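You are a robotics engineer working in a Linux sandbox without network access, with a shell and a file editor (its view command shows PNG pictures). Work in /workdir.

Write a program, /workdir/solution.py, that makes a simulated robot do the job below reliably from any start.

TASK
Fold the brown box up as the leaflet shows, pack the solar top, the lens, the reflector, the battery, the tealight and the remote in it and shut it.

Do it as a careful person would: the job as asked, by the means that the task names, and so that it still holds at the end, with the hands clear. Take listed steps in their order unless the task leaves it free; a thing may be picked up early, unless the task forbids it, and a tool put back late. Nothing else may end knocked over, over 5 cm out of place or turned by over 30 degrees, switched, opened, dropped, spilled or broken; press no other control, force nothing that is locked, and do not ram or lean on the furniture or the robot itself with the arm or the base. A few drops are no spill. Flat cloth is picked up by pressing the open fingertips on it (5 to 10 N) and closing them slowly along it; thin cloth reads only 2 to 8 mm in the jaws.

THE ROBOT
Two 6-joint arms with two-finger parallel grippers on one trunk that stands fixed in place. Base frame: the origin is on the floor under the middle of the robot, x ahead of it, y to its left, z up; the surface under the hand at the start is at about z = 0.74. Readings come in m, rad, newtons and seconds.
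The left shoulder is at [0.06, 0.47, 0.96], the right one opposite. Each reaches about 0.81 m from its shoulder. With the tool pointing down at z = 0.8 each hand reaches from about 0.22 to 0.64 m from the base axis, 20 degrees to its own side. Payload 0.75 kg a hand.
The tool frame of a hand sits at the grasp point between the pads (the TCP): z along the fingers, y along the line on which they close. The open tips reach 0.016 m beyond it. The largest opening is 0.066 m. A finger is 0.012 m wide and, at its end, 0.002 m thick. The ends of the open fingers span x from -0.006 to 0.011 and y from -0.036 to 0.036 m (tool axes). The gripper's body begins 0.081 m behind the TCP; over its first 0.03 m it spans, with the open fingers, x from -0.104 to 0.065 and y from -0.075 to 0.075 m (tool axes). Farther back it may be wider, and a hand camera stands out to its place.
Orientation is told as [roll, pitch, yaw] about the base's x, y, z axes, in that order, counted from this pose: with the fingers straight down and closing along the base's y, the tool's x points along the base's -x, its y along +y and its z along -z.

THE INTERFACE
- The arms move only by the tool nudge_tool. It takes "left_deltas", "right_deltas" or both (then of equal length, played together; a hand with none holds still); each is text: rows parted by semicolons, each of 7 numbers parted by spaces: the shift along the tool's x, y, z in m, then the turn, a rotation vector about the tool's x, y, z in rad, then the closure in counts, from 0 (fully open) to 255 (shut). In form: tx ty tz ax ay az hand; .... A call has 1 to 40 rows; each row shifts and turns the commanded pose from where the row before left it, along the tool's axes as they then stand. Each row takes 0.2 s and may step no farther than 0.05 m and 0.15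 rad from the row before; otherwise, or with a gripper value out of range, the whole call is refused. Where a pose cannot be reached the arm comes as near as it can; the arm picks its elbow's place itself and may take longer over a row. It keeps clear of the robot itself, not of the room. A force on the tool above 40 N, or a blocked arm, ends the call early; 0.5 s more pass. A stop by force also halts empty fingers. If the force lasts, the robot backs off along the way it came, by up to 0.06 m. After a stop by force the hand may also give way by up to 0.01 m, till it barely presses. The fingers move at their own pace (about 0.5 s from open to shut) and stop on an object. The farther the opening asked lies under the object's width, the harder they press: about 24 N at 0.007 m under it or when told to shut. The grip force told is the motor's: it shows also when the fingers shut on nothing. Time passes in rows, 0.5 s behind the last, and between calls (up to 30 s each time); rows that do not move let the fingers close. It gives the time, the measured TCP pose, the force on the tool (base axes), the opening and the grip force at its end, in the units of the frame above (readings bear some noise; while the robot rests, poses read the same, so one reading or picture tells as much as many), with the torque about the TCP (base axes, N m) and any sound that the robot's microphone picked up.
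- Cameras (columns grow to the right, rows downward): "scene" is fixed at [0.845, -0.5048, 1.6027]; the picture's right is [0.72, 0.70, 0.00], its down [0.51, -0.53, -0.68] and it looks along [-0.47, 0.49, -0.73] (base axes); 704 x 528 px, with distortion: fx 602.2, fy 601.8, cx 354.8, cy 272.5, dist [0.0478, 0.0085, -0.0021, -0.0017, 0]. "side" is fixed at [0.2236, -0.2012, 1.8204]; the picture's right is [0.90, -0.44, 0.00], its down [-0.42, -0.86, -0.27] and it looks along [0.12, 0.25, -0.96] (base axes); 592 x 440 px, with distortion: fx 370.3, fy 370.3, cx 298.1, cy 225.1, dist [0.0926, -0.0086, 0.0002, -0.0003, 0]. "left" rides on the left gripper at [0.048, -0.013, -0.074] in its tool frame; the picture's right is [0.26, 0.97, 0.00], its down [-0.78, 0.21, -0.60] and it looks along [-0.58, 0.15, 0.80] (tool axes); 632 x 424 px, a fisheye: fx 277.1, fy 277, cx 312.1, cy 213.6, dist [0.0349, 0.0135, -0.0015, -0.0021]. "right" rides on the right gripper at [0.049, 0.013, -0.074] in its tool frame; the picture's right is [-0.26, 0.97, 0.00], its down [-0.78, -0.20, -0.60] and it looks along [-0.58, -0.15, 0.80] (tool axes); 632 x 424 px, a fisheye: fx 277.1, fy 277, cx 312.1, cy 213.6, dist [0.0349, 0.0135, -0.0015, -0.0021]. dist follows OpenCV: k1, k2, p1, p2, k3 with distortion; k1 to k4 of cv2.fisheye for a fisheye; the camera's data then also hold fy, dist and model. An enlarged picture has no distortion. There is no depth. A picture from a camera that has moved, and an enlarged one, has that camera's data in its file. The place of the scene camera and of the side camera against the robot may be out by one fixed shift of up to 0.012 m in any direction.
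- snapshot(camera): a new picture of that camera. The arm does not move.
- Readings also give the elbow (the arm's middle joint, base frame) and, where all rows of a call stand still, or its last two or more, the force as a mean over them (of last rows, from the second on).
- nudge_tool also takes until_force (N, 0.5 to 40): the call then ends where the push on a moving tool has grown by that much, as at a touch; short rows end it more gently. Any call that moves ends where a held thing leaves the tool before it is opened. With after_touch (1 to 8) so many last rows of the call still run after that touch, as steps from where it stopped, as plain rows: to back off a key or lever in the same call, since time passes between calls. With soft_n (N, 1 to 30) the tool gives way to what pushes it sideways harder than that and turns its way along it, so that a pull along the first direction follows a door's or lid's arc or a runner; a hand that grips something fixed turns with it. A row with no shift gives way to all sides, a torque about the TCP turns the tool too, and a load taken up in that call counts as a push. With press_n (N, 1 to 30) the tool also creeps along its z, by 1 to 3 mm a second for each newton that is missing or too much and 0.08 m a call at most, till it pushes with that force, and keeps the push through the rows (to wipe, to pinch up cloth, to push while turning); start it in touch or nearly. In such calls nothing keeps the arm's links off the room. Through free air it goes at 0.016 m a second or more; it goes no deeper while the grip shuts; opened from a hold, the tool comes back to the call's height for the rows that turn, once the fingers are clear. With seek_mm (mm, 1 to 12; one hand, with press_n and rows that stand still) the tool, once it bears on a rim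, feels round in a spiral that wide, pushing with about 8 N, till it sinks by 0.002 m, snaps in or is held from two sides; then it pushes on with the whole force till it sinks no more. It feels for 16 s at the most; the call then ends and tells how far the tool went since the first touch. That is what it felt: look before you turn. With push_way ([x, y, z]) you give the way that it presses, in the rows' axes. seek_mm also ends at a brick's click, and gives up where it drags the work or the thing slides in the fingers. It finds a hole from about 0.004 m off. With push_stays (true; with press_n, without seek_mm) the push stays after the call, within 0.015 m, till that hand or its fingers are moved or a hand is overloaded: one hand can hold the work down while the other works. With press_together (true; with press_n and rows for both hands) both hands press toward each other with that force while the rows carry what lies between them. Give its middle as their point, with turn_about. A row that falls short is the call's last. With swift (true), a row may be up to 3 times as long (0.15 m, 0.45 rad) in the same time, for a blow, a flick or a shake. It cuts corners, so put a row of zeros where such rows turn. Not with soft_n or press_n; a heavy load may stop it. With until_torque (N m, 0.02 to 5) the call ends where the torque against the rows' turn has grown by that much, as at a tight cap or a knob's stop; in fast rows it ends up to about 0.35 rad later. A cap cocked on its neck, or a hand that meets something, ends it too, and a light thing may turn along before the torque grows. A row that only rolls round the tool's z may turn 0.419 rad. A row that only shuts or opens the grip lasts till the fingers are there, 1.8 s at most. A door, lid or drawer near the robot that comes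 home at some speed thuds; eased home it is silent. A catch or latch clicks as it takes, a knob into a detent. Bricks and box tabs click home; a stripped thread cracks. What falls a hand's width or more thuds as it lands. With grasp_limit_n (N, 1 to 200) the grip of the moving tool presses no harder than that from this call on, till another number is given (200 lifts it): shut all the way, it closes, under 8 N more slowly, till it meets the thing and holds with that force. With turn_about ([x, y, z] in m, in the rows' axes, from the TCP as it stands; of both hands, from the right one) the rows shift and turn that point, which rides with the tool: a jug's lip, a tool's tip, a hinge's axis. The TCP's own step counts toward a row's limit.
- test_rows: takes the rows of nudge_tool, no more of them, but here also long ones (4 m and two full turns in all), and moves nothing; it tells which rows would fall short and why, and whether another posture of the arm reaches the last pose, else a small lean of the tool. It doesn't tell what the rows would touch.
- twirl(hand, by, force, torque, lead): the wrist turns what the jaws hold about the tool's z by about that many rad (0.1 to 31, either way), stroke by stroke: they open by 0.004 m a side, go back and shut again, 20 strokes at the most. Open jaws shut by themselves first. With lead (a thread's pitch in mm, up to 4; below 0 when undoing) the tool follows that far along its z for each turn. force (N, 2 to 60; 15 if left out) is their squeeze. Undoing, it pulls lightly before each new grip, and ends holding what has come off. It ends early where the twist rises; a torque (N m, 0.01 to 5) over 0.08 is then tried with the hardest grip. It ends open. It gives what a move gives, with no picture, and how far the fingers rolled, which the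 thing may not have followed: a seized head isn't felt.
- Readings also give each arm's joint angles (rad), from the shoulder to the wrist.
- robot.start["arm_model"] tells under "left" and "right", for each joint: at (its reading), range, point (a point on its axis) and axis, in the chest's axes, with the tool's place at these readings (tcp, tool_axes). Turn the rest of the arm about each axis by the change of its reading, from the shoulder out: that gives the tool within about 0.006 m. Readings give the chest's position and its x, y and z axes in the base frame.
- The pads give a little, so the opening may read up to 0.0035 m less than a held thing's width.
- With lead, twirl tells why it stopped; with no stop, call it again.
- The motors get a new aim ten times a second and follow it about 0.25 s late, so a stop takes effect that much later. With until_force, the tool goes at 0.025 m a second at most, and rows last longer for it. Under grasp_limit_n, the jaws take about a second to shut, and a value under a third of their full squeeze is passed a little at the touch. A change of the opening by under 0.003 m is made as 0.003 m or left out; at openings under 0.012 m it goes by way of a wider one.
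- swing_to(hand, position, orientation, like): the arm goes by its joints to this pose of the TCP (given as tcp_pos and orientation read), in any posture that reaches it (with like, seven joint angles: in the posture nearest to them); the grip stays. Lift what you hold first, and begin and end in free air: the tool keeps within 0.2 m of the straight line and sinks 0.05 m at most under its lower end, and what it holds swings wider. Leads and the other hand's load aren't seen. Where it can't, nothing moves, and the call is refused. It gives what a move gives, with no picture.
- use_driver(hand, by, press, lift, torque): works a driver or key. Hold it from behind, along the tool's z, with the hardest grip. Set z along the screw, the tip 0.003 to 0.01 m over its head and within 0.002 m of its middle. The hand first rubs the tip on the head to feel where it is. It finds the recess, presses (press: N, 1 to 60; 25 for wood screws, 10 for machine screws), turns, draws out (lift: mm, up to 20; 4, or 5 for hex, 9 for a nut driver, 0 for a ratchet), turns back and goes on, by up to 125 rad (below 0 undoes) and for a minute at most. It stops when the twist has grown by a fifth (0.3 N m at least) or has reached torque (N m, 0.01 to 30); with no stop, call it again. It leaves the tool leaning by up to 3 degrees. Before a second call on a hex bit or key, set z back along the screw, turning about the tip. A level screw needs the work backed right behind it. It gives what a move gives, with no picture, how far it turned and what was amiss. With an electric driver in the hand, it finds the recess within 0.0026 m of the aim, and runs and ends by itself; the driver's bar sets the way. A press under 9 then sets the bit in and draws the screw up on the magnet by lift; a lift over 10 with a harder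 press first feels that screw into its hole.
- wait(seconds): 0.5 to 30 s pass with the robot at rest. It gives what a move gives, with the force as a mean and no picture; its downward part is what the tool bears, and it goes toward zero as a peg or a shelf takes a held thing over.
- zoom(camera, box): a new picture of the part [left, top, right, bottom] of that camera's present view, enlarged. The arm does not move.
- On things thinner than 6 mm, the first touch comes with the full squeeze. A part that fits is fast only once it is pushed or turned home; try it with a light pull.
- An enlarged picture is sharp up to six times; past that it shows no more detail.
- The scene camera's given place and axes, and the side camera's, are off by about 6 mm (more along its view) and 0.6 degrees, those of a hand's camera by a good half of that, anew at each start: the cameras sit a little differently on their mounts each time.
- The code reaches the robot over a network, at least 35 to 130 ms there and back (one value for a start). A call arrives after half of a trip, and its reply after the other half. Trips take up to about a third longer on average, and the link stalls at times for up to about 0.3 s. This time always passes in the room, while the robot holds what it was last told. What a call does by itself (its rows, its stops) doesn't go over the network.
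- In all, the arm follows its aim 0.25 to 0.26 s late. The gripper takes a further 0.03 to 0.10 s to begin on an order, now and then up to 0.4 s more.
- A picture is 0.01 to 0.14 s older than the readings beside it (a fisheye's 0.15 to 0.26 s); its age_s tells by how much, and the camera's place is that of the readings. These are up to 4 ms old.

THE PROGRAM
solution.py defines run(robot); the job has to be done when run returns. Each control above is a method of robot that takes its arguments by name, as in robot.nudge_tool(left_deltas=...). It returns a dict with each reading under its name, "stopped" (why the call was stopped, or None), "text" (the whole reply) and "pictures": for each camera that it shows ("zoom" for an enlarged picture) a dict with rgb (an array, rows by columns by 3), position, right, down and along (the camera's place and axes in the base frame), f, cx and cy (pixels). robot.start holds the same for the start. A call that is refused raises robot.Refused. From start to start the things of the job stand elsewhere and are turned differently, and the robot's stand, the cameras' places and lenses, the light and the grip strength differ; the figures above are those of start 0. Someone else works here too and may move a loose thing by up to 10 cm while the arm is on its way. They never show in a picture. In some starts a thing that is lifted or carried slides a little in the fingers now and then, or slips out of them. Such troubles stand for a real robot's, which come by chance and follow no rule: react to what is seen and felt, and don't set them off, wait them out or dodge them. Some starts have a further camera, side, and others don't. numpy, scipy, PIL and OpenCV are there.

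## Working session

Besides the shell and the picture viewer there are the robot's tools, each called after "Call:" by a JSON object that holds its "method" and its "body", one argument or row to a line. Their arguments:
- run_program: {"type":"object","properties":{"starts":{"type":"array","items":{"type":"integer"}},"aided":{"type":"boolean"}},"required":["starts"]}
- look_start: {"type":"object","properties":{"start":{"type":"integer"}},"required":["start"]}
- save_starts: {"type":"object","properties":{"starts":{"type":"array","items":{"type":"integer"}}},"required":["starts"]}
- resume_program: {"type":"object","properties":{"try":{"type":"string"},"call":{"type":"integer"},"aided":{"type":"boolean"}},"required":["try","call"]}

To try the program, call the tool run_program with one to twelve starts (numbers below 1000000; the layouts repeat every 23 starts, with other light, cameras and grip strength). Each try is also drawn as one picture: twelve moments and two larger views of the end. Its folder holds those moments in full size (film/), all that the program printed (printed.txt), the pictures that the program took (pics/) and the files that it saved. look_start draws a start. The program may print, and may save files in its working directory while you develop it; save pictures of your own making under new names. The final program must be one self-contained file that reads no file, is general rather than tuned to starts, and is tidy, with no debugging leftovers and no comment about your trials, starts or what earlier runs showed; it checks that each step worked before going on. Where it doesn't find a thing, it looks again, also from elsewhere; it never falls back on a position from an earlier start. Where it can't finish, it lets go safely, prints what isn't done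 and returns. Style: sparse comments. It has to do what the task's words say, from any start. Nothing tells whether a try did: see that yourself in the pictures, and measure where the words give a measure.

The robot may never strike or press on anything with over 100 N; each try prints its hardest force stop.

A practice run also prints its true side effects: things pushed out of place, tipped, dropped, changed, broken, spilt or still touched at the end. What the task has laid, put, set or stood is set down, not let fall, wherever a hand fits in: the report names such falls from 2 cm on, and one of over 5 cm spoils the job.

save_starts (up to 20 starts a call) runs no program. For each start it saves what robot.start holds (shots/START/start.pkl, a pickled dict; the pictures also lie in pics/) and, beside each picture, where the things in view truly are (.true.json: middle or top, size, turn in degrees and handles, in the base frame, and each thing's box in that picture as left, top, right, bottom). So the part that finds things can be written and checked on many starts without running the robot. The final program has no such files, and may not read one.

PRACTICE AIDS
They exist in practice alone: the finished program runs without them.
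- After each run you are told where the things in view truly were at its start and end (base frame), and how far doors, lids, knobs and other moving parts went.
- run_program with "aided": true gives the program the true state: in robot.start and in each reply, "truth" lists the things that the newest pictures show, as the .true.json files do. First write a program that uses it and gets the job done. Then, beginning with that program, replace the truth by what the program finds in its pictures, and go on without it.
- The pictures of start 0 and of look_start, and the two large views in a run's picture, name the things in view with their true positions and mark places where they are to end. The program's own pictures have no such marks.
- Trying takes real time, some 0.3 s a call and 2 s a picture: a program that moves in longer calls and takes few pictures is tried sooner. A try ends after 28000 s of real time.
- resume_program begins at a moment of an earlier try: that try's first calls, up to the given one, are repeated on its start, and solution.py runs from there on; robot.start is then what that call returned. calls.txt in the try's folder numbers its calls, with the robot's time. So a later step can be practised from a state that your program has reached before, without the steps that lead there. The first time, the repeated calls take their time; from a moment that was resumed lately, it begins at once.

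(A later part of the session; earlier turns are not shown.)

```bash
cd /workdir; cat dev/a_fold.py
```

```text
def corner(side=0, gap=0.):
    """The fingertip's corner that is lowest when the hand leans towards its camera."""
    return np.array([.011, side * gap / 2, .016])


def hinge(x, y, heading):
    """A crease's frame on the flat blank: x runs out along the flap, z up."""
    return pose(rot(Z, heading), (x, y, CARD / 2))


def stance(arm, H, lean, tilt=0):
    """Tool axes that close along H's x, point back along it by tilt and lean to the shoulder; and which finger is outermost."""
    side = np.sign((arm.shoulder - H[:3, 3]) @ H[:3, 1])
    return H[:3, :3] @ rot(Y, tilt) @ rot(X, -side * lean) @ rot(Z, -side * 90) @ DOWN, side


class Hold:
    """One hand that pins the card to the table."""

    def __init__(self, rig, arm, B, spot, lean=35, force=20, hover=.005):
        self.rig, self.arm, self.force, self.hover = rig, arm, force, hover
        self.T = tool_at(stance(arm, B, lean)[0], apply(B, [*spot, CARD]), corner())
        rig.travel({arm: (shift(0, 0, .09) @ self.T, .012)})
        rig.move({arm: [shift(0, 0, hover) @ self.T]}, step=.02)
        rig.settle([arm], .002)

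    def against(self, push):
        return self.arm.pushing(self.T, -.45 * push * [1, 1, 0] - self.force * Z, corner())

    def press(self):
        self.rig.move({self.arm: [self.against(0 * Z)]}, step=.005)
        return self

    def release(self, height=.09):
        self.rig.move({self.arm: [shift(0, 0, self.hover) @ self.T]}, step=.008)
        self.rig.move({self.arm: [shift(0, 0, height) @ self.T]})


class Fold:
    """One hand that pushes a flap over, from where its rim stands a little off the table."""

    def __init__(self, rig, arm, H, reach, start, lean=35, tilt=8):
        self.rig, self.arm, self.H, self.reach, self.start = rig, arm, H, reach, start
        self.R, self.side = stance(arm, H, lean, tilt)
        self.slope, self.depth, self.floor = 83 - tilt, .008 if tilt < 20 else .01, 0

    def hover(self):
        self.rig.travel({self.arm: (shift(0, 0, .09) @ self.tool(self.start, .008 * X), self.gap(self.start))})
        return self

    def touch(self):
        self.rig.move({self.arm: [self.tool(self.start, .008 * X)]}, step=.015)
        self.rig.settle([self.arm], .0015)
        self.rig.move({self.arm: [self.tool(self.start)]}, step=.004)
        return self

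    def gap(self, angle):
        return np.interp(angle, [30, 60, 110, 150], [OPEN, .025, .025, .014])

    def point(self, angle):
        return corner(self.side, self.gap(angle))

    def place(self, angle):
        edge, face = self.reach * polar(angle) - CARD / 2 * polar(angle + 90), polar(max(angle, self.slope))
        return edge - face * min(self.depth, (edge[2] - self.floor) / face[2])

    def tool(self, angle, off=0 * X):
        return tool_at(self.R, apply(self.H, self.place(angle) + off), self.point(angle))

    def push(self, hold, top, dwell=4):
        rig, arm, bias, angle = self.rig, self.arm, 0 * X, self.start
        for goal in [*np.arange(angle + 2, top - 3, 10), top, top, top]:
            ways = {arm: [], hold.arm: []}
            for angle in (angle + goal) / 2, goal:
                way = polar(max(angle + 90, self.slope + 85))
                force = self.H[:3, :3] @ way * (min(2.5 + .135 * angle, 7) if self.slope > 60 else 7) / (way @ polar(angle + 90))
                ways[arm].append((arm.pushing(self.tool(angle, bias), force, self.point(angle)), self.gap(angle)))
                ways[hold.arm].append(hold.against(force))
            if not rig.move(ways, step=.005):
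                break
            if goal == top:
                rig.call('wait', seconds=dwell)
            miss = apply(inv(self.H) @ arm.now, self.point(angle)) - self.place(angle)
            bias = bias - .6 * miss
            note(rig, f' a {angle} e {1000*miss@polar(angle):.1f} {1000*miss@polar(angle+90):.1f} b {1000*bias@polar(angle):.1f} {1000*bias@polar(angle+90):.1f}', 'side|wing|flap')
        back = [self.tool(a) for a in np.arange(angle, .5 * top, -10)] + [self.tool(.5 * top, .008 * X)]
        rig.move({arm: back + [shift(0, 0, .05) @ back[-1]], hold.arm: [hold.against(0 * Z)]}, step=.008)


def drag(rig, B, G):
    """Presses both hands on the flat blank and slides it towards G."""
    spots = {rig.left: (0, .13), rig.right: (.02, -.2)}

    def tool(arm, share, z=CARD):
        place = apply(B @ from_vector(share * to_vector(inv(B) @ G)), [*spots[arm], z])
        return tool_at(stance(arm, shift(B[:3, 3]), 25)[0], place, corner())

    force = {arm: 4 * unit((tool(arm, 1) - tool(arm, 0))[:3, 3]) - 12 * Z for arm in spots}
    rig.travel({arm: (tool(arm, 0, .07), .02) for arm in spots})
    rig.move({arm: [tool(arm, 0, .008)] for arm in spots}, step=.015)
    rig.settle(rig.arms, .002)
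    rig.move({arm: [arm.pushing(tool(arm, 0), -12 * Z, corner())] for arm in spots}, step=.005)
    rig.move({arm: [arm.pushing(tool(arm, t), force[arm], corner()) for t in (.1, .5, 1.3, 1.3)] for arm in spots}, step=.008)
    rig.move({arm: [shift(0, 0, .004) @ arm.now, shift(0, 0, .07) @ arm.now] for arm in spots}, step=.01)


def crease_side(rig, B, sx, flat, top=40):
    """Pins one side and lifts the blank by its other edge, which leaves the pinned side a little raised."""
    holder, arm = rig.arms[::-sx]
    H, reach = B @ hinge(sx * .1015, -.015, 90 + 90 * sx), .253
    hold = Hold(rig, holder, B, (sx * .122, -.015), 32).press()
    R, side = stance(arm, H, 32, 12 if flat else 8)
    point, squeeze = corner(side, OPEN), 11 if flat else 6

    def push(*steps, step=.003):
        forces = [H[:3, :3] @ force for _, force in steps]
        rig.move({arm: [arm.pushing(tool_at(R, apply(H, place), point), force, point) for (place, _), force in zip(steps, forces)],
                  holder: [hold.against(force) for force in forces]}, step=step)
        return apply(inv(H) @ arm.now, point)

    def lifted(angle, share=1):
        return first + reach * (polar(angle) - X), share * ((.5 + .04 * angle) * polar(angle + 90) - squeeze * polar(angle))

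    rig.travel({arm: (tool_at(R, apply(H, [reach + .008, 0, .07]), point), OPEN)})
    rig.move({arm: [tool_at(R, apply(H, [reach + .007, 0, .005]), point)]}, step=.01)
    rig.settle([arm], .002)
    floor = push(([reach + .005, 0, -CARD / 2], -(5 if flat else 1) * Z))[2]
    first = push(([reach - .002, 0, floor], [-4, 0, -5] if flat else [-2, 0, 0]))
    first = push((first, [-squeeze, 0, -3 * flat]))
    note(rig, f' in {1000*first}', 'side')
    for angle in range(10, top + 1, 10):
        miss = push(lifted(angle - 8), lifted(angle - 5), lifted(angle), step=.006) - lifted(angle)[0]
        note(rig, f' a {angle} e {1000*miss@polar(angle):.1f} {1000*miss@polar(angle+90):.1f}', 'side')
        if miss @ polar(angle) < -.012:
            break
    rig.call('wait', seconds=5)
    low = max(.5 * (angle - 15), 3)
    push(*[lifted(a, .6) for a in np.linspace(angle, low, 5)], (lifted(low)[0] + .015 * X, 0 * X), step=.01)
    rig.move({arm: [shift(0, 0, .04) @ arm.goal]})
    hold.release()


def fold_side(rig, B, sx, start, top):
    holder, arm = rig.arms[::sx]
    hold = Hold(rig, holder, B, (-sx * .065, -.01), 33).press()
    Fold(rig, arm, B @ hinge(sx * .1015, -.005, 90 - 90 * sx), .05, start).hover().touch().push(hold, top)
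    hold.release()


def fold_ears(rig, B, sy, ears, top):
    holder, arm = rig.arms[::-sy]
    hold = Hold(rig, holder, B, (0, -sy * .08), 30, 15).press()
    for sx, angle in ears.items():
        fold_ear(rig, arm, B, sx, sy, top, min(angle - 7, max(angle, 0) - 25))
    hold.release()


def crease_front(rig, B, top=42):
    """Pins the front wall and tips the tray about its crease, which leaves the wall a little raised."""
    arm, hold = rig.right, Hold(rig, rig.left, B, (0, .14)).press()
    T = pinch(rig, arm, tool_at(stance(arm, B, 25)[0], apply(B, [-.1015, -.055, .028])))

    def tipped(angle):
        tip = apply(B @ turn(X, -angle, [0, .1065, CARD / 2]) @ inv(B) @ T, fingertip())
        return tool_at(rot(B[:3, 0], -.65 * angle) @ T[:3, :3], tip)

    rig.move({arm: [arm.pushing(tipped(a), 2 * Z) for a in np.linspace(0, top, 8)]}, step=.012)
    rig.call('wait', seconds=6)
    note(rig, f'tipped gap {1000*arm.opening:.1f}', 'wall|side')
    rig.move({arm: [tipped(a) for a in np.linspace(top, 10, 6)]}, step=.012)
    let_go(rig, arm, tipped(12))
    hold.release()


def finger_hull(R, side, gap, depth):
    """Corners of the part of a finger that lies less than depth above its tip, from the tip."""
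    tip = (np.array([[x, side * (gap / 2 + y), .016] for x in (.001, .011) for y in (0, .002)]) - corner(side, gap)) @ R.T
    root = (np.array([[x, side * (gap / 2 + y), -.049] for x in (-.027, .029) for y in (.008, .027)]) - corner(side, gap)) @ R.T
    return np.vstack([tip, tip + (root - tip) * ((depth - tip[:, 2:]) / (root - tip)[:, 2:])])


def fold_ear(rig, arm, B, sx, sy, top=158, start=-25):
    """Swings an ear of an upright side inwards, pushing low on it so that the side stays up."""
    pivot = np.array([sx * .1015, sy * .103, 0])
    R, side = stance(arm, B @ hinge(*pivot[:2], 90 - 90 * sx), 35 if sx == sy == 1 else 25)
    point = corner(side, OPEN)

    def push(angle):
        return np.array([-sx * np.cos(np.radians(angle)), -sy * np.sin(np.radians(angle)), 0])

    def place(angle, clear=0):
        along = np.array([-sx * np.sin(np.radians(angle)), sy * np.cos(np.radians(angle)), 0])
        height = np.interp(angle, [60, 120], [.012, .028])
        hull = finger_hull(B[:3, :3].T @ R, side, OPEN, .048 - height)
        reaches = hull @ push(angle)
        touch = np.average(hull, 0, np.exp(reaches / .002))
        return pivot + (.043 - touch @ along) * along - (reaches.max() + CARD / 2 + clear) * push(angle) + height * Z

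    def tool(angle, clear=0, off=0 * X):
        return tool_at(R, apply(B, place(angle, clear) + off), point)

    rig.travel({arm: (shift(0, 0, .07) @ tool(start, .008), OPEN)})
    rig.move({arm: [tool(start, .008)]}, step=.015)
    rig.settle([arm], .002)
    bias, angle = 0 * X, start
    for goal in [*np.arange(20, top - 5, 30), top, top, top]:
        angles = np.linspace(angle, goal, 4)[1:]
        rig.move({arm: [arm.pushing(tool(a, 0, bias), B[:3, :3] @ push(a) * np.clip(a / 20, 0, 2), point) for a in angles]}, step=.006)
        angle = goal
        if goal == top:
            rig.call('wait', seconds=3)
        miss = apply(inv(B) @ arm.now, point) - place(angle)
        bias = bias - .6 * miss
        note(rig, f' a {angle} e {1000*miss}', ('N' if sx<0 else 'F')+'('+('f' if sy>0 else 'b')+'ear|side)')
        if np.linalg.norm(miss) > .01:
            break
    back = [tool(a) for a in np.arange(angle, 80, -10)] + [tool(80, .004)]
    rig.move({arm: back + [shift(0, 0, .06) @ back[-1]]}, step=.01)


def roll_front(rig, B, shape):
    """Raises the front wall and rolls the inner wall down over the ears with one finger, while the other comes to back the wall."""
    arm, H = rig.left, B @ hinge(-.01, .1065, 90)
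    hold = Hold(rig, rig.right, B, (.055, -.005), 38).press()
    sprung = sum(shape) > 120
    first = (90, 100, 13) if sprung else (max(shape[0], 8), *shape[1:])
    later = (40, 11, 9), (90, 11, 9), (90, 13, 12), (90, 100, 13), (90, 90, 90)
    start = sum(first)
    stages = np.array([first, *(stage for stage in later if sum(stage) > start + 15)])

    def place(angle):
        wall, top, _ = (np.interp(angle, stages.sum(1), column) for column in stages.T)
        edge = .051 * polar(wall) + .007 * polar(wall + top) + .049 * polar(angle) - CARD / 2 * polar(angle + 90)
        face = polar(max(angle, 84))
        return edge - face * (min(.012, edge[2] / face[2]) if angle < 90 else np.interp(angle, [215, 240], [.012, .005]))

    def grip(angle):
        tilt = np.interp(angle, [140, 160, 180, 200, 230], [32, 25, 12, 0, -7])
        R, outer = stance(arm, H, np.interp(angle, [40, 160], [0, 25]), tilt)
        backing = (np.interp(angle, [160, 190, 230], [.014, .002, -.001]) - place(max(angle, 160))[0]) / np.cos(np.radians(tilt))
        gap = backing * np.interp(angle, [70, 130], [0, 1])
        return R, corner(-outer, gap + np.interp(angle, [150, 200], [.004, 0])), gap

    def tool(angle, off=0 * X):
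        R, point, _ = grip(angle)
        return tool_at(R, apply(H, place(angle) + off), point)

    if sprung:
        push_upright(rig, H)
    else:
        rig.travel({arm: (shift(0, 0, .09) @ tool(start, .01 * X), 0)})
        rig.move({arm: [tool(start, .01 * X)]}, step=.015)
        rig.settle([arm], .0015)
    rig.move({arm: [(tool(start), grip(start)[2])]}, step=.004)
    bias, angle = 0 * X, start
    for goal in range(int(start) // 15 * 15 + 15, 241, 15):
        ways = {arm: [], hold.arm: []}
        for angle in np.linspace(angle, goal, 4)[1:]:
            way = polar(max(angle + 90, 155))
            force = way * np.interp(angle, [8, 50, 110, 115, 200, 210], [1.5, 3.5, 3.5, 7, 8, 9]) / (way @ polar(angle + 90))
            force = H[:3, :3] @ np.minimum(force, [0, 0, np.inf]) * ((angle - 200) / 40 if sprung else 1)
            ways[arm].append((arm.pushing(tool(angle, bias), force, grip(angle)[1]), grip(angle)[2]))
            ways[hold.arm].append(hold.against(force))
        if not rig.move(ways, step=.006):
            rig.move({arm: [shift(0, 0, .07) @ arm.now]})
            break
        miss = apply(inv(H) @ arm.now, grip(angle)[1]) - place(angle)
        bias = bias - .6 * miss
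        note(rig, f' a {angle:.0f} e {1000*miss[[0,2]]} b {1000*bias[[0,2]]} gap {1000*grip(angle)[2]:.0f} {1000*arm.opening:.0f}', 'wall|lid|inner')
    else:
        lock_front(rig, H, hold)
    hold.release()


def push_upright(rig, H):
    """Stands a front wall that has sprung back up again with the outer finger, the other one high over the inner wall."""
    arm = rig.left
    R, outer = stance(arm, H, 5, 45)
    point = corner(outer, OPEN)
    before, upright = (tool_at(R, apply(H, [x, 0, .024]), point) for x in (.045, .002))
    rig.travel({arm: (shift(0, 0, .08) @ before, OPEN)})
    rig.move({arm: [before]}, step=.015)
    rig.settle([arm], .002)
    rig.move({arm: [arm.pushing(upright, -6 * H[:3, 0], point)]}, step=.005)
    note(rig, ' upright', 'wall|lid|inner')


def lock_front(rig, H, hold):
    """Squeezes the foot of the inner wall past its dead centre and lets the tabs find their slots."""
    arm = rig.left
    R, outer = stance(arm, H, 25, -5)

    def go(x, z, gap, closure, down):
        point = corner(-outer, gap)
        T = arm.pushing(tool_at(R, apply(H, [x, 0, z]), point), -down * Z, point)
        rig.move({arm: [(T, closure), T], hold.arm: [hold.against(0 * Z)]}, step=.004)
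        note(rig, f' lock {1000*apply(inv(H)@arm.now,corner(-outer,arm.opening))[[0,2]]} gap {1000*arm.opening:.1f}', 'fwall|top|inner')

    go(-.031, .0015, .033, .033, 8)
    go(-.0135, .007, .016, 0, 0)
    rig.call('wait', seconds=3)
    for closure, down in (0, 0), (0, 8), (.005, 8), (.008, 8), (.011, 8), (.014, 8):
        go(-.0095, .007, .009, closure, down)
    let_go(rig, arm, arm.now)


def seat_front(rig, B):
    """Squeezes the foot of the inner wall and eases off again, while the other hand presses the tabs down."""
    left, right = rig.arms
    T = tool_at(stance(right, B @ hinge(0, .1, 205), 10, 43)[0], apply(B, [-.08, .0995, .054]))
    held = take_front(rig, B, .072, .011)
    rig.travel({right: (shift(0, -.1, .06) @ T, 0)})
    note(rig, f' pinched {1000*left.opening:.1f}', 'fwall|top|inner')
    rig.move({right: [shift(0, 0, .02) @ T, shift(0, 0, .006) @ T]}, step=.015)
    rig.settle([right], .0015)
    rig.move({right: [right.pushing(T, -16 * Z)] * 2}, step=.004)
    note(rig, f' pressed {1000*apply(inv(B),right.tip())}', 'fwall|top|inner')
    for closure in .005, .008, .011, .014:
        rig.move({left: [(held, closure), held]})
        note(rig, f' gap {1000*left.opening:.1f}', 'fwall|top|inner')
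    rig.move({right: [shift(0, 0, .005) @ T, shift(0, 0, .02) @ T, shift(0, -.1, .06) @ T]}, step=.015)
    let_go(rig, left, held)


def press_front(rig, B):
    """Presses on the wall's top to send the tabs home."""
    arm = rig.left
    T = tool_at(stance(arm, B @ hinge(0, .1, 180), 0, 28)[0], apply(B, [0, .0995, .053]))
    rig.travel({arm: (shift(0, 0, .06) @ T, 0)})
    rig.move({arm: [shift(0, 0, .006) @ T]}, step=.015)
    rig.settle([arm], .0015)
    rig.move({arm: [arm.pushing(T, -15 * Z)] * 3}, step=.004)
    rig.move({arm: [shift(0, 0, .005) @ T]}, step=.008)
    rig.move({arm: [shift(0, 0, .07) @ T]})
    note(rig, ' re-pressed', 'fwall|top|inner')


def pinch(rig, arm, T):
    rig.travel({arm: (shift(0, 0, .07) @ T, .03)})
    rig.move({arm: [T]}, step=.015)
    rig.settle([arm], .002)
    rig.move({arm: [(T, 0), T, T]})
    return T


def let_go(rig, arm, T):
    rig.move({arm: [(T, .03), T, shift(0, 0, .07) @ T]})


def take_front(rig, B, x=.002, z=.018):
    lean = np.interp(B[1, 3], [-.1, .1], [25, -3])
    return pinch(rig, rig.left, tool_at(stance(rig.left, B @ hinge(0, .103, 90), lean)[0], apply(B, [x, .103, z])))


def carry(rig, B, G):
    """Takes the tray by its front wall and slides it to G."""
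    T = G @ inv(B) @ take_front(rig, B)
    rig.move({rig.left: [T]}, step=.008)
    rig.settle([rig.left], .002)
    let_go(rig, rig.left, T)


def slip_under(rig, B, T, run_up=.025, gap=OPEN):
    """Tilts the tray so that the lid leaves the table while the right hand's lower finger slides under it to T. The left hand keeps its grip."""
    left, right = rig.arms
    outside = shift(-run_up * B[:3, 1]) @ T
    rig.travel({right: (shift(0, 0, .09) @ outside, gap)})
    rig.move({right: [outside]}, step=.015)
    held = take_front(rig, B)
    rig.move({left: [B @ turn(X, -15, [0, .106, 0]) @ inv(B) @ held] * 2}, step=.005)
    note(rig, ' tilted', 'wall|lid|inner')
    rig.move({right: [T]}, step=.01)
    rig.settle([right], .0015)
    rig.move({left: [held] * 2}, step=.005)
    note(rig, ' lowered', 'wall|lid|inner')
    return held


def raise_wing(rig, B, sx, top=45):
    """Slips a finger under the end of a wing and bends it up while the other hand pins the lid."""
    arm = rig.right
    R, lower = stance(arm, B @ hinge(0, 0, -90), 15 * (sx > 0), 45)
    point = fingertip(lower, OPEN)

    def place(angle):
        x, _, z = .033 * polar(angle)
        return np.array([sx * (.098 + x + .0086), -.323, max(z - .009, .003)])

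    def tool(angle, off=0 * X):
        return tool_at(R, apply(B, place(angle) + off), point)

    let_go(rig, rig.left, slip_under(rig, B, tool(22), .035))
    hold = Hold(rig, rig.left, B, (sx * .025, -.26), 42, 20, .02)
    bias, angle = 0 * X, 22
    for goal in 22, 34, top, top:
        ways = {arm: [], hold.arm: []}
        for angle in (angle + goal) / 2, goal:
            force = B[:3, :3] @ (9 * polar(angle + 90) * [sx, 0, 1] + 5 * Y)
            ways[arm].append(arm.pushing(tool(angle, bias), force, point))
            ways[hold.arm].append(hold.against(force))
        rig.move(ways, step=.004)
        if goal == top:
            rig.call('wait', seconds=2)
        miss = apply(inv(B) @ arm.now, point) - place(angle)
        bias = bias - .6 * miss
        note(rig, f' w {angle} e {1000*miss}', 'wall|lid|inner')
    rig.move({arm: [tool(20), tool(20, -.03 * Y), tool(20, .06 * Z - .04 * Y)], hold.arm: [hold.against(0 * Z)]}, step=.008)
    hold.release()


def fold_wing(rig, B, sx, start, top):
    fold = Fold(rig, rig.right, B @ hinge(sx * .098, -.315, 90 - 90 * sx), .041, start, 34 + 4 * sx).hover()
    hold = Hold(rig, rig.left, B, (0, -.255), 42).press()
    fold.touch().push(hold, top)
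    hold.release()


def fold_flap(rig, B, start, top):
    fold = Fold(rig, rig.right, B @ hinge(0, -.3565, -90), .0425, max(start, 12), 10, 40)
    if start > 25:
        fold.hover().touch()
    else:
        let_go(rig, rig.left, slip_under(rig, B, fold.tool(fold.start)))
    hold = Hold(rig, rig.left, B, (0, -.28), 42, 20, .015)
    fold.push(hold, top, .5)
    hold.release()


def on_lid(angle, reach):
    """A place on the lid's outer face, in the back wall's hinge frame, when the lid points at that angle."""
    wall = np.interp(angle, [0, 23, 104], [0, 13, 90])
    return .0515 * polar(wall) + reach * polar(angle) - CARD / 2 * polar(angle + 90)


def under_lid(arm, H, angle, off=0 * X):
    return tool_at(stance(arm, H, 10, 45)[0], apply(H, on_lid(angle, .2025) - .03 * polar(max(angle, 68)) + off))


def raise_lid(rig, B):
    """Holds the tray and lifts the lid by its end till the back wall stands, then lets it come back to about where it rests."""
    arm, H = rig.right, B @ hinge(-.025, -.1065, -90)
    held = slip_under(rig, B, under_lid(arm, H, 11), .05, 0)
    rig.move({rig.left: [rig.left.pushing(B @ turn(X, 9, [0, .103, .018]) @ inv(B) @ held, -8 * Z)]}, step=.005)
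    for angles in np.linspace(11, 60, 8), np.linspace(65, 115, 8):
        rig.move({arm: [arm.pushing(under_lid(arm, H, a), H[:3, :3] @ polar(a + 90) * 1.5) for a in angles]}, step=.012)
        note(rig, f' lid {angles[-1]}', 'wall|lid|inner')
    rig.call('wait', seconds=6)
    rig.move({arm: [under_lid(arm, H, a) for a in np.linspace(115, 35, 9)] + [under_lid(arm, H, 35, .06 * X)]}, step=.02)
    rig.move({arm: [under_lid(arm, H, 35, .06 * X + .08 * Z)]})
    let_go(rig, rig.left, held)


def span(arm, H, upper, lower, force=0 * X, lean=0):
    """The waypoint that has the fingertips at two places in H, pushing with that force."""
    across = np.subtract(lower, upper)
    R, side = stance(arm, H, lean, np.degrees(np.arctan2(-across[2], across[0])))
    gap = min(np.linalg.norm(across), OPEN)
    return arm.pushing(tool_at(R, apply(H, upper), fingertip(-side, gap)), H[:3, :3] @ force), gap


def upper_tip(arm, H):
    return apply(inv(H), arm.tip(-stance(arm, H, 0)[1]))


def shut_lid(rig, B, start):
    """The right hand brings the lid over and backs the box, while the left hand stops it sliding and then tucks the flap in."""
    left, right = rig.arms
    H, F = B @ hinge(-.025, -.1065, -90), B @ hinge(-.025, 0, 90)

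    def place(angle):
        return on_lid(angle, np.interp(angle, [85, 100, 108], [.175, .09, .05]))

    def closer(angle, off=0 * X, push=0):
        force = polar(angle + 90) * np.interp(angle, [60, 85, 108, 115], [0, 1, 3.5, 7]) - push * X
        across = polar(np.interp(angle, [100, 120], [-45, -38])) * np.interp(angle, [108, 125], [1e-4, OPEN])
        if angle > 145:
            across = [.002, 0, .036] - place(angle)
        return span(right, H, place(angle) + off, place(angle) + across + off, force, 10)

    def backstop(y, z, push=0):
        return span(left, F, [y, 0, z], [y, 0, z] + 1e-4 * polar(-45), -push * X)

    def on_top(rise):
        return [-.1065, 0, .0515] + .181 * polar(rise) + CARD / 2 * polar(rise + 90)

    def on_flap(rise, fold):
        return [-.1065, 0, .0515] + .2025 * polar(rise) + .028 * polar(rise - fold) + CARD / 2 * polar(rise - fold + 90)

    rig.travel({left: backstop(.135, .11), right: closer(start, .09 * X + .05 * Z)})
    rig.move({left: [backstop(.12, .04), backstop(.111, .038)], right: [closer(start, .03 * X), closer(start)]}, step=.012)
    bias, angle = 0 * X, start
    for goal in 65, 85, 100, 110, 125, 135, 145, 153, 153:
        angles = np.linspace(angle, goal, 4)[1:]
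        rig.move({right: [closer(a, bias) for a in angles],
                  left: [backstop(.11, .038, np.interp(a, [70, 115, 150], [0, 5, 0])) for a in angles]}, step=.008)
        angle = goal
        miss = upper_tip(right, H) - place(angle)
        bias = bias - .6 * miss
        note(rig, f' a {angle} e {1000*miss[[0,2]]}', 'wall|lid|inner')
    wide = .064 * X
    rig.move({left: [backstop(.17, .045), backstop(.17, .19), span(left, F, on_top(38), on_top(38) + wide)]}, step=.02)
    rig.move({left: [span(left, F, on_top(rise), on_top(rise) + wide, -Z) for rise in (28, 20)]}, step=.008)
    lead = on_top(20) - upper_tip(left, F)
    note(rig, f' caught {1000*lead}', 'wall|lid|inner')
    for rise, fold in (19, 55), (19, 72), (18, 87), (17, 98), (16, 104), (16, 104), (13, 103), (10, 101):
        force = polar(rise - fold - 90) * np.interp(fold, [58, 104], [0, 8]) - 3 * Z
        rig.move({left: [span(left, F, on_top(rise) + lead, on_flap(rise, fold) + lead, force)], right: [closer(angle, bias, -force[0])]}, step=.005)
        slip, miss = upper_tip(left, F) - on_top(rise), upper_tip(right, H) - place(angle)
        lead, bias = lead - .6 * slip, bias - .6 * miss * X
        note(rig, f' t {rise} {fold} {1000*slip[[0,2]]} {1000*miss[[0,2]]} gap {1000*left.gap:.0f} {1000*left.opening:.0f}', 'wall|lid|inner')
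    rig.move({left: [span(left, F, on_top(9) + lead, on_top(9) + lead + .056 * polar(-22), -3 * Z)], right: [closer(angle, bias)]}, step=.005)
    note(rig, ' out', 'wall|lid|inner')
    pressed = span(left, F, on_top(0) + lead, on_top(0) + lead + .06 * polar(-22), -3 * Z)
    rig.move({left: [pressed], right: [closer(angle, bias, 2)]}, step=.004)
    note(rig, ' pressed', 'wall|lid|inner')
    rig.call('wait', seconds=5)
    rig.move({right: [closer(angle, .015 * X), closer(angle, .05 * X + .08 * Z)]}, step=.008)
    note(rig, ' off', 'wall|lid|inner')
    rig.move({left: [span(left, F, on_top(3), on_top(3) + .06 * polar(-22))]}, step=.004)
    note(rig, ' eased', 'wall|lid|inner')
    rig.move({left: [shift(0, .1, .15) @ left.goal]})
    note(rig, ' free', 'wall|lid|inner')
```

```bash
cd /workdir; cat dev/b_job.py
```

```text
def viewpoint(x, y, height, heading, tilt):
    return pose(rot(Z, heading) @ rot(Y, -tilt) @ DOWN, (x, y, TABLE + height))


BOX_VIEWS = [(viewpoint(-.13, .11, .2, -70, 4), viewpoint(-.14, -.3, .2, 26, 15)),
             (viewpoint(-.14, .16, .29, -71, 14), viewpoint(-.14, -.33, .29, 25, 14))]
TABLE_VIEWS = [viewpoint(.4, .42, .24, -60, 15), viewpoint(.44, .19, .28, 35, 0), viewpoint(.44, .31, .28, 35, 0), viewpoint(.31, .2, .25, -80, -5)]
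CALIBRATION = [(60, 25, 0, (.36, .1, .9)), (90, 45, 0, (.40, .02, .84)), (0, 30, 10, (.3, .05, .88)), (-30, 20, -10, (.3, 0, .92)),
               (120, 35, 20, (.5, .1, .87)), (160, 30, 10, (.5, .12, .92)), (90, 10, -15, (.4, .12, .85)), (45, 10, 20, (.38, .08, .86))]
PLATFORM = shift(0, 0, TABLE), .37, 1.4, .1


class Job:
    """The steps of the task, and what is known of the box (its frame B and its creases' angles) and of the things to pack."""

    def __init__(self, robot):
        self.rig, self.B, self.angles = Rig(robot), None, dict(FLAT)
        self.seen, self.packed, self.holding = {}, {}, None

    def find_blank(self):
        rig = self.rig
        views = [rig.view(rig.robot.start, camera) for camera in rig.robot.start['pictures']]
        self.B = search_box(views, shift(.45, 0, TABLE), FLAT, (), .24, range(0, 360, 10), .02)
        for _ in range(2):
            if self.calibrate():
                return self.survey()
        raise Trouble('the blank is not to be seen')

    def calibrate(self):
        """Looks at the flat blank from several poses, to learn where the hands and their cameras truly are."""
        rig, sightings, x, first, misfit = self.rig, [], np.zeros(39), self.B, np.inf
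        aside = {arm: pose(DOWN, [.3, side * .42, TABLE + .26]) for arm, side in zip(rig.arms, (1, -1))}
        rig.travel({arm: (T, OPEN) for arm, T in aside.items()})
        for arm, side in zip(rig.arms, (1, -1)):
            for i, (heading, lean, tilt, place) in enumerate(CALIBRATION):
                R = rot(X, -side * lean) @ rot(Y, -tilt) @ rot(Z, -side * heading) @ DOWN
                T = pose(R, np.multiply(place, [1, side, 1]) - [0, .1 * (side < 0), 0])
                rig.move({arm: [T]}) if i else rig.travel({arm: T})
                view = rig.look(arm.name)
                record(rig, [view], 'cal')  # note(
                seen = search_box([view], self.B, FLAT, (), .06, range(-12, 13, 3), .01) if i < 2 else self.B
                camera, information, count = sight_blank(view, inv(seen) @ view.T)
                if count > 40:
                    sightings.append((arm, view.q, camera, whitener(information)))
                    x, self.B, misfit = calibrate(rig.arms, sightings, first, x)
                print(arm.name, count, round(misfit, 2), 1000 * self.B[:2, 3])  # note(
            rig.move({arm: [aside[arm]]})
        return misfit < 2 and all(sum(sighting[0] is arm for sighting in sightings) > 4 for arm in rig.arms)

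    def survey(self, moved=(), high=False):
        """Looks at the box with both hands' cameras, and again from elsewhere if it isn't as expected."""
        rig, views = self.rig, []
        for stands in BOX_VIEWS[::-1 if high else 1]:
            middle = np.clip(self.B[:2, 3], [.37, -.13], [.48, .22])
            rig.travel({arm: (shift(middle, 0) @ T, arm.gap if self.holding else OPEN) for arm, T in zip(rig.arms, stands)})
            doubtful = [crease for crease in FLAT if crease not in (*FRONT[1:], 'lid')] if views else ()
            views += [rig.look('left'), rig.look('right', 0)]
            B, angles, quality = track(views, self.B, self.angles, moved, doubtful)
            report(self, views, B, angles, quality)  # note(
            if quality > .72 or high and quality > .5:
                break
        if quality < .5:
            raise Trouble('the box is not to be made out')
        self.B = B
        self.angles.update(angles)

    def until(self, what, done, act, moved=(), tries=3, needed=True):
        for attempt in range(tries):
            if done():
                return
            tag(self, what, attempt)  # note(
            act()
            self.survey(moved, 'back wall' in moved)
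        if needed and not done():
            raise Trouble(what + ' did not work')

    def bring_box(self, x, y, move, distance, tries):
        G = shift(x, y, TABLE)

        def there(slack=1):
            off = to_vector(inv(G) @ self.B) / slack
            return np.linalg.norm(off[:2]) < distance and abs(np.degrees(off[5])) < 3

        def act():
            move(self.rig, self.B, G)
            self.B = self.B @ from_vector(.9 * to_vector(inv(self.B) @ G))

        self.until('moving the box', there, act, tries=tries, needed=False)
        if not there(3):
            raise Trouble('the box cannot be brought into reach')

    @staticmethod
    def misread(arm):
        """The room to add where the robot takes that hand to be nearer to its platform than it is."""
        T = pose(DOWN, (.25, 0, .8))
        return .7 * np.clip((T - arm.forward(arm.reach(T)))[0, 3], 0, .018)

    def fold_sides(self):
        rig, angles = self.rig, self.angles
        self.bring_box(.396 + self.misread(rig.left), -.083, drag, .007, 6)
        for sx in ENDS:
            side, other = f'{ENDS[sx]} side', f'{ENDS[-sx]} side'
            self.until(f'creasing the {side}', lambda: angles[side] > 4.5, lambda: crease_side(rig, self.B, sx, angles[other] < 4.5), [side], needed=False)
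        for sx in 1, -1:
            side, ears = f'{ENDS[sx]} side', [f'{ENDS[sx]} {end} ear' for end in ('front', 'back')]
            self.until(f'folding the {side} up', lambda: angles[side] > 78, lambda: fold_side(rig, self.B, sx, max(angles[side], 9), 162), [side, *ears])

    def fold_ears(self):
        self.bring_box(.392, -.089, drag, .013, 3)
        for sy, end in (1, 'front'), (-1, 'back'):
            ears = {sx: f'{ENDS[sx]} {end} ear' for sx in ENDS}

            def out():
                return {sx: self.angles[ear] for sx, ear in ears.items() if self.angles[ear] < 70}

            self.until(f'folding the {end} ears in', lambda: not out(), lambda: fold_ears(self.rig, self.B, sy, out(), 158), list(ears.values()))

    def fold_front(self):
        rig, angles, wall = self.rig, self.angles, ['front wall']
        self.bring_box(.408 + self.misread(rig.right), -.092, drag, .009, 4)
        self.until('creasing the front wall', lambda: angles['front wall'] > 4, lambda: crease_front(rig, self.B), wall, needed=False)

        def upright():
            return angles['front wall'] > 80 and angles['wall top'] > 70

        for _ in range(3):
            self.until('folding the front wall', upright, lambda: roll_front(rig, self.B, [angles[crease] for crease in FRONT]), wall)
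            for press in press_front, seat_front:
                self.until('seating the tabs', lambda: rig.clicks >= 2 or not upright(), lambda: press(rig, self.B), wall, 1, needed=False)
        if not upright():
            raise Trouble('the front wall does not stay folded')

    def find(self, name):
        """Where an item lies: on the table, or else in the tray."""
        rig, arm = self.rig, self.rig.left
        for T in TABLE_VIEWS:
            if name in self.seen:
                return True
            rig.travel({arm: (T, OPEN)})
            view = rig.look('left')
            record(rig, [view], 'items')  # note(
            for other in set(ITEMS) - set(self.seen) - set(self.packed):
                matches = [match_item(view, ITEMS[other], shift(x, y, TABLE), .05, .002)
                           for x in np.arange(.25, .7, .1) for y in np.arange(.12, .55, .1)]
                likeness, P = max([m for m in matches if np.abs(apply(inv(self.B), m[1][:3, 3])[:2]).max() > .12], key=lambda m: m[0])
                print('  sees', other, round(likeness, 2), P[:2, 3].round(3))  # note(
                if likeness > .54:
                    self.seen[other] = P
        if name not in self.seen:
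            matches = [match_item(view, ITEMS[name], self.B @ shift(x, y, CARD), .015, .002, CARD_LOOK)
                       for x in np.arange(-.075, .08, .03) for y in np.arange(-.075, .08, .03)]
            free = [m for m in matches if all(np.linalg.norm((m[1] - Q)[:2, 3]) > .03 for Q in self.packed.values())]
            likeness, P = max(free, key=lambda m: m[0])
            if likeness > .45:
                self.seen[name] = P
        return name in self.seen

    def plan(self, name):
        item = ITEMS[name]
        others = [(P, ITEMS[n].length, ITEMS[n].width, ITEMS[n].height + .005) for n, P in {**self.seen, **self.packed}.items() if n != name]
        return plan_grasp(self.rig.left, item, self.seen[name], self.slot(name), others + tray_walls(self.B) + [PLATFORM])

    def slot(self, name):
        return self.B @ pose(rot(Z, 90), (*ITEMS[name].slot, CARD))

    def aim_at(self, name):
        """Brings the hand just over an item, looking till it is sure of its place. Gives the poses to take and put it, or None."""
        rig, arm = self.rig, self.rig.left
        take, put = self.plan(name)
        for _ in range(4):
            hover_over(rig, arm, take, OPEN)
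            view, P = rig.look('left'), self.seen[name]
            record(rig, [view], name)  # note(
            likeness, P = match_item(view, ITEMS[name], P, .03, .001, CARD_LOOK if P[2, 3] > TABLE + CARD / 2 else (0, 0, 0))
            print('  close', name, round(likeness, 2), 1000 * (P - self.seen[name])[:2, 3])  # note(
            if likeness < .45:
                break
            self.seen[name] = P
            take, put = self.plan(name)
            off = to_vector(inv(arm.goal) @ take @ shift(0, 0, -.03))
            if np.linalg.norm(off[:3]) < .008 and np.linalg.norm(off[3:]) < .2:
                return take, put
        rig.move({arm: [shift(0, 0, .07) @ arm.goal]})

    def put_in(self, name):
        rig, arm, item = self.rig, self.rig.left, ITEMS[name]
        poses = self.find(name) and self.aim_at(name)
        self.seen.pop(name, None)
        if not poses or not grasp(rig, arm, item, poses[0]):
            return False
        take, put = poses
        self.holding = item, take
        bring(rig, arm, take, put, self.B)
        if item.fills(arm.opening):
            view = rig.look('left')
            B, _, quality = fit_box([view], self.B, self.angles, spans=(.008, .005, .003, .003))
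            record(rig, [view], 'over'); print('  over', round(quality, 2), 1000 * (B - self.B)[:2, 3])  # note(
            if quality < .5 or np.linalg.norm((B - self.B)[:2, 3]) > .012:
                put = inv(self.B) @ put
                self.survey()
                put = self.B @ put
                rig.travel({arm: shift(0, 0, .09) @ put})
        if item.fills(arm.opening) and set_down(rig, arm, item, put):
            self.packed[name] = self.slot(name)
        else:
            self.seen.clear()
        self.holding = None
        report_item(self, name)  # note(
        return name in self.packed

    def pack(self):
        self.bring_box(.39, .02, carry, .012, 3)
        for name in ITEMS:
            for attempt in range(5):
                tag(self, name, attempt)  # note(
                if self.put_in(name):
                    break
            else:
                raise Trouble(f'could not pack the {name}')
        self.survey()

    def fold_lid(self):
        rig, angles = self.rig, self.angles
        self.bring_box(.4, .183, carry, .008, 3)
        for sx in 1, -1:
            wing = f'{ENDS[sx]} wing'
            self.until(f'creasing the {wing}', lambda: angles[wing] > 10, lambda: raise_wing(rig, self.B, sx), [wing])
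            self.until(f'folding the {wing} in', lambda: angles[wing] > 92, lambda: fold_wing(rig, self.B, sx, angles[wing], 174), [wing])
        self.until('folding the flap in', lambda: angles['flap'] > 49, lambda: fold_flap(rig, self.B, angles['flap'], 103), ['flap'])

    def shut(self):
        rig, angles = self.rig, self.angles

        def lid():
            return angles['back wall'] + angles['lid']

        def act():
            shut_lid(rig, self.B, min(lid() - 5, 60))
            angles.update({'near wing': 90, 'far wing': 90, 'flap': 88})

        self.bring_box(.4, .19, carry, .022, 2)
        self.until('raising the lid', lambda: lid() > 30, lambda: raise_lid(rig, self.B), ['back wall'])
        press_front(rig, self.B)
        self.until('shutting the lid', lambda: lid() > 174, act, ['back wall'], 2)

    def stand_clear(self):
        """Sets down what the left hand carries, and lifts both hands away open."""
        rig = self.rig
        if self.holding:
            item, take = self.holding
            rig.move({rig.left: [shift(0, 0, .08) @ take]})
            set_down(rig, rig.left, item, take)
        for arm in rig.arms:
            T = arm.now
            rig.move({arm: [(T, max(arm.gap, .03)), T, T @ shift(0, 0, -max(TABLE + .17 - T[2, 3], 0))]}, step=.015)


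def run(robot):
    job = Job(robot)
    steps = [('find the blank', job.find_blank), ('fold the sides up', job.fold_sides), ('fold the ears in', job.fold_ears),
             ('fold and lock the front wall', job.fold_front), ('pack the things', job.pack),
             ('fold the wings and the flap', job.fold_lid), ('shut the lid', job.shut)]
    try:
        while steps:
            steps[0][1]()
            steps.pop(0)
    except (Trouble, robot.Refused) as trouble:
        print(f'Stopped: {trouble}. Not done:', ', '.join(name for name, _ in steps))
        try:
            job.stand_clear()
        except (Trouble, robot.Refused) as trouble:
            print(f'Could not clear the hands: {trouble}')
    else:
        print('The box is folded, packed and shut.')
```

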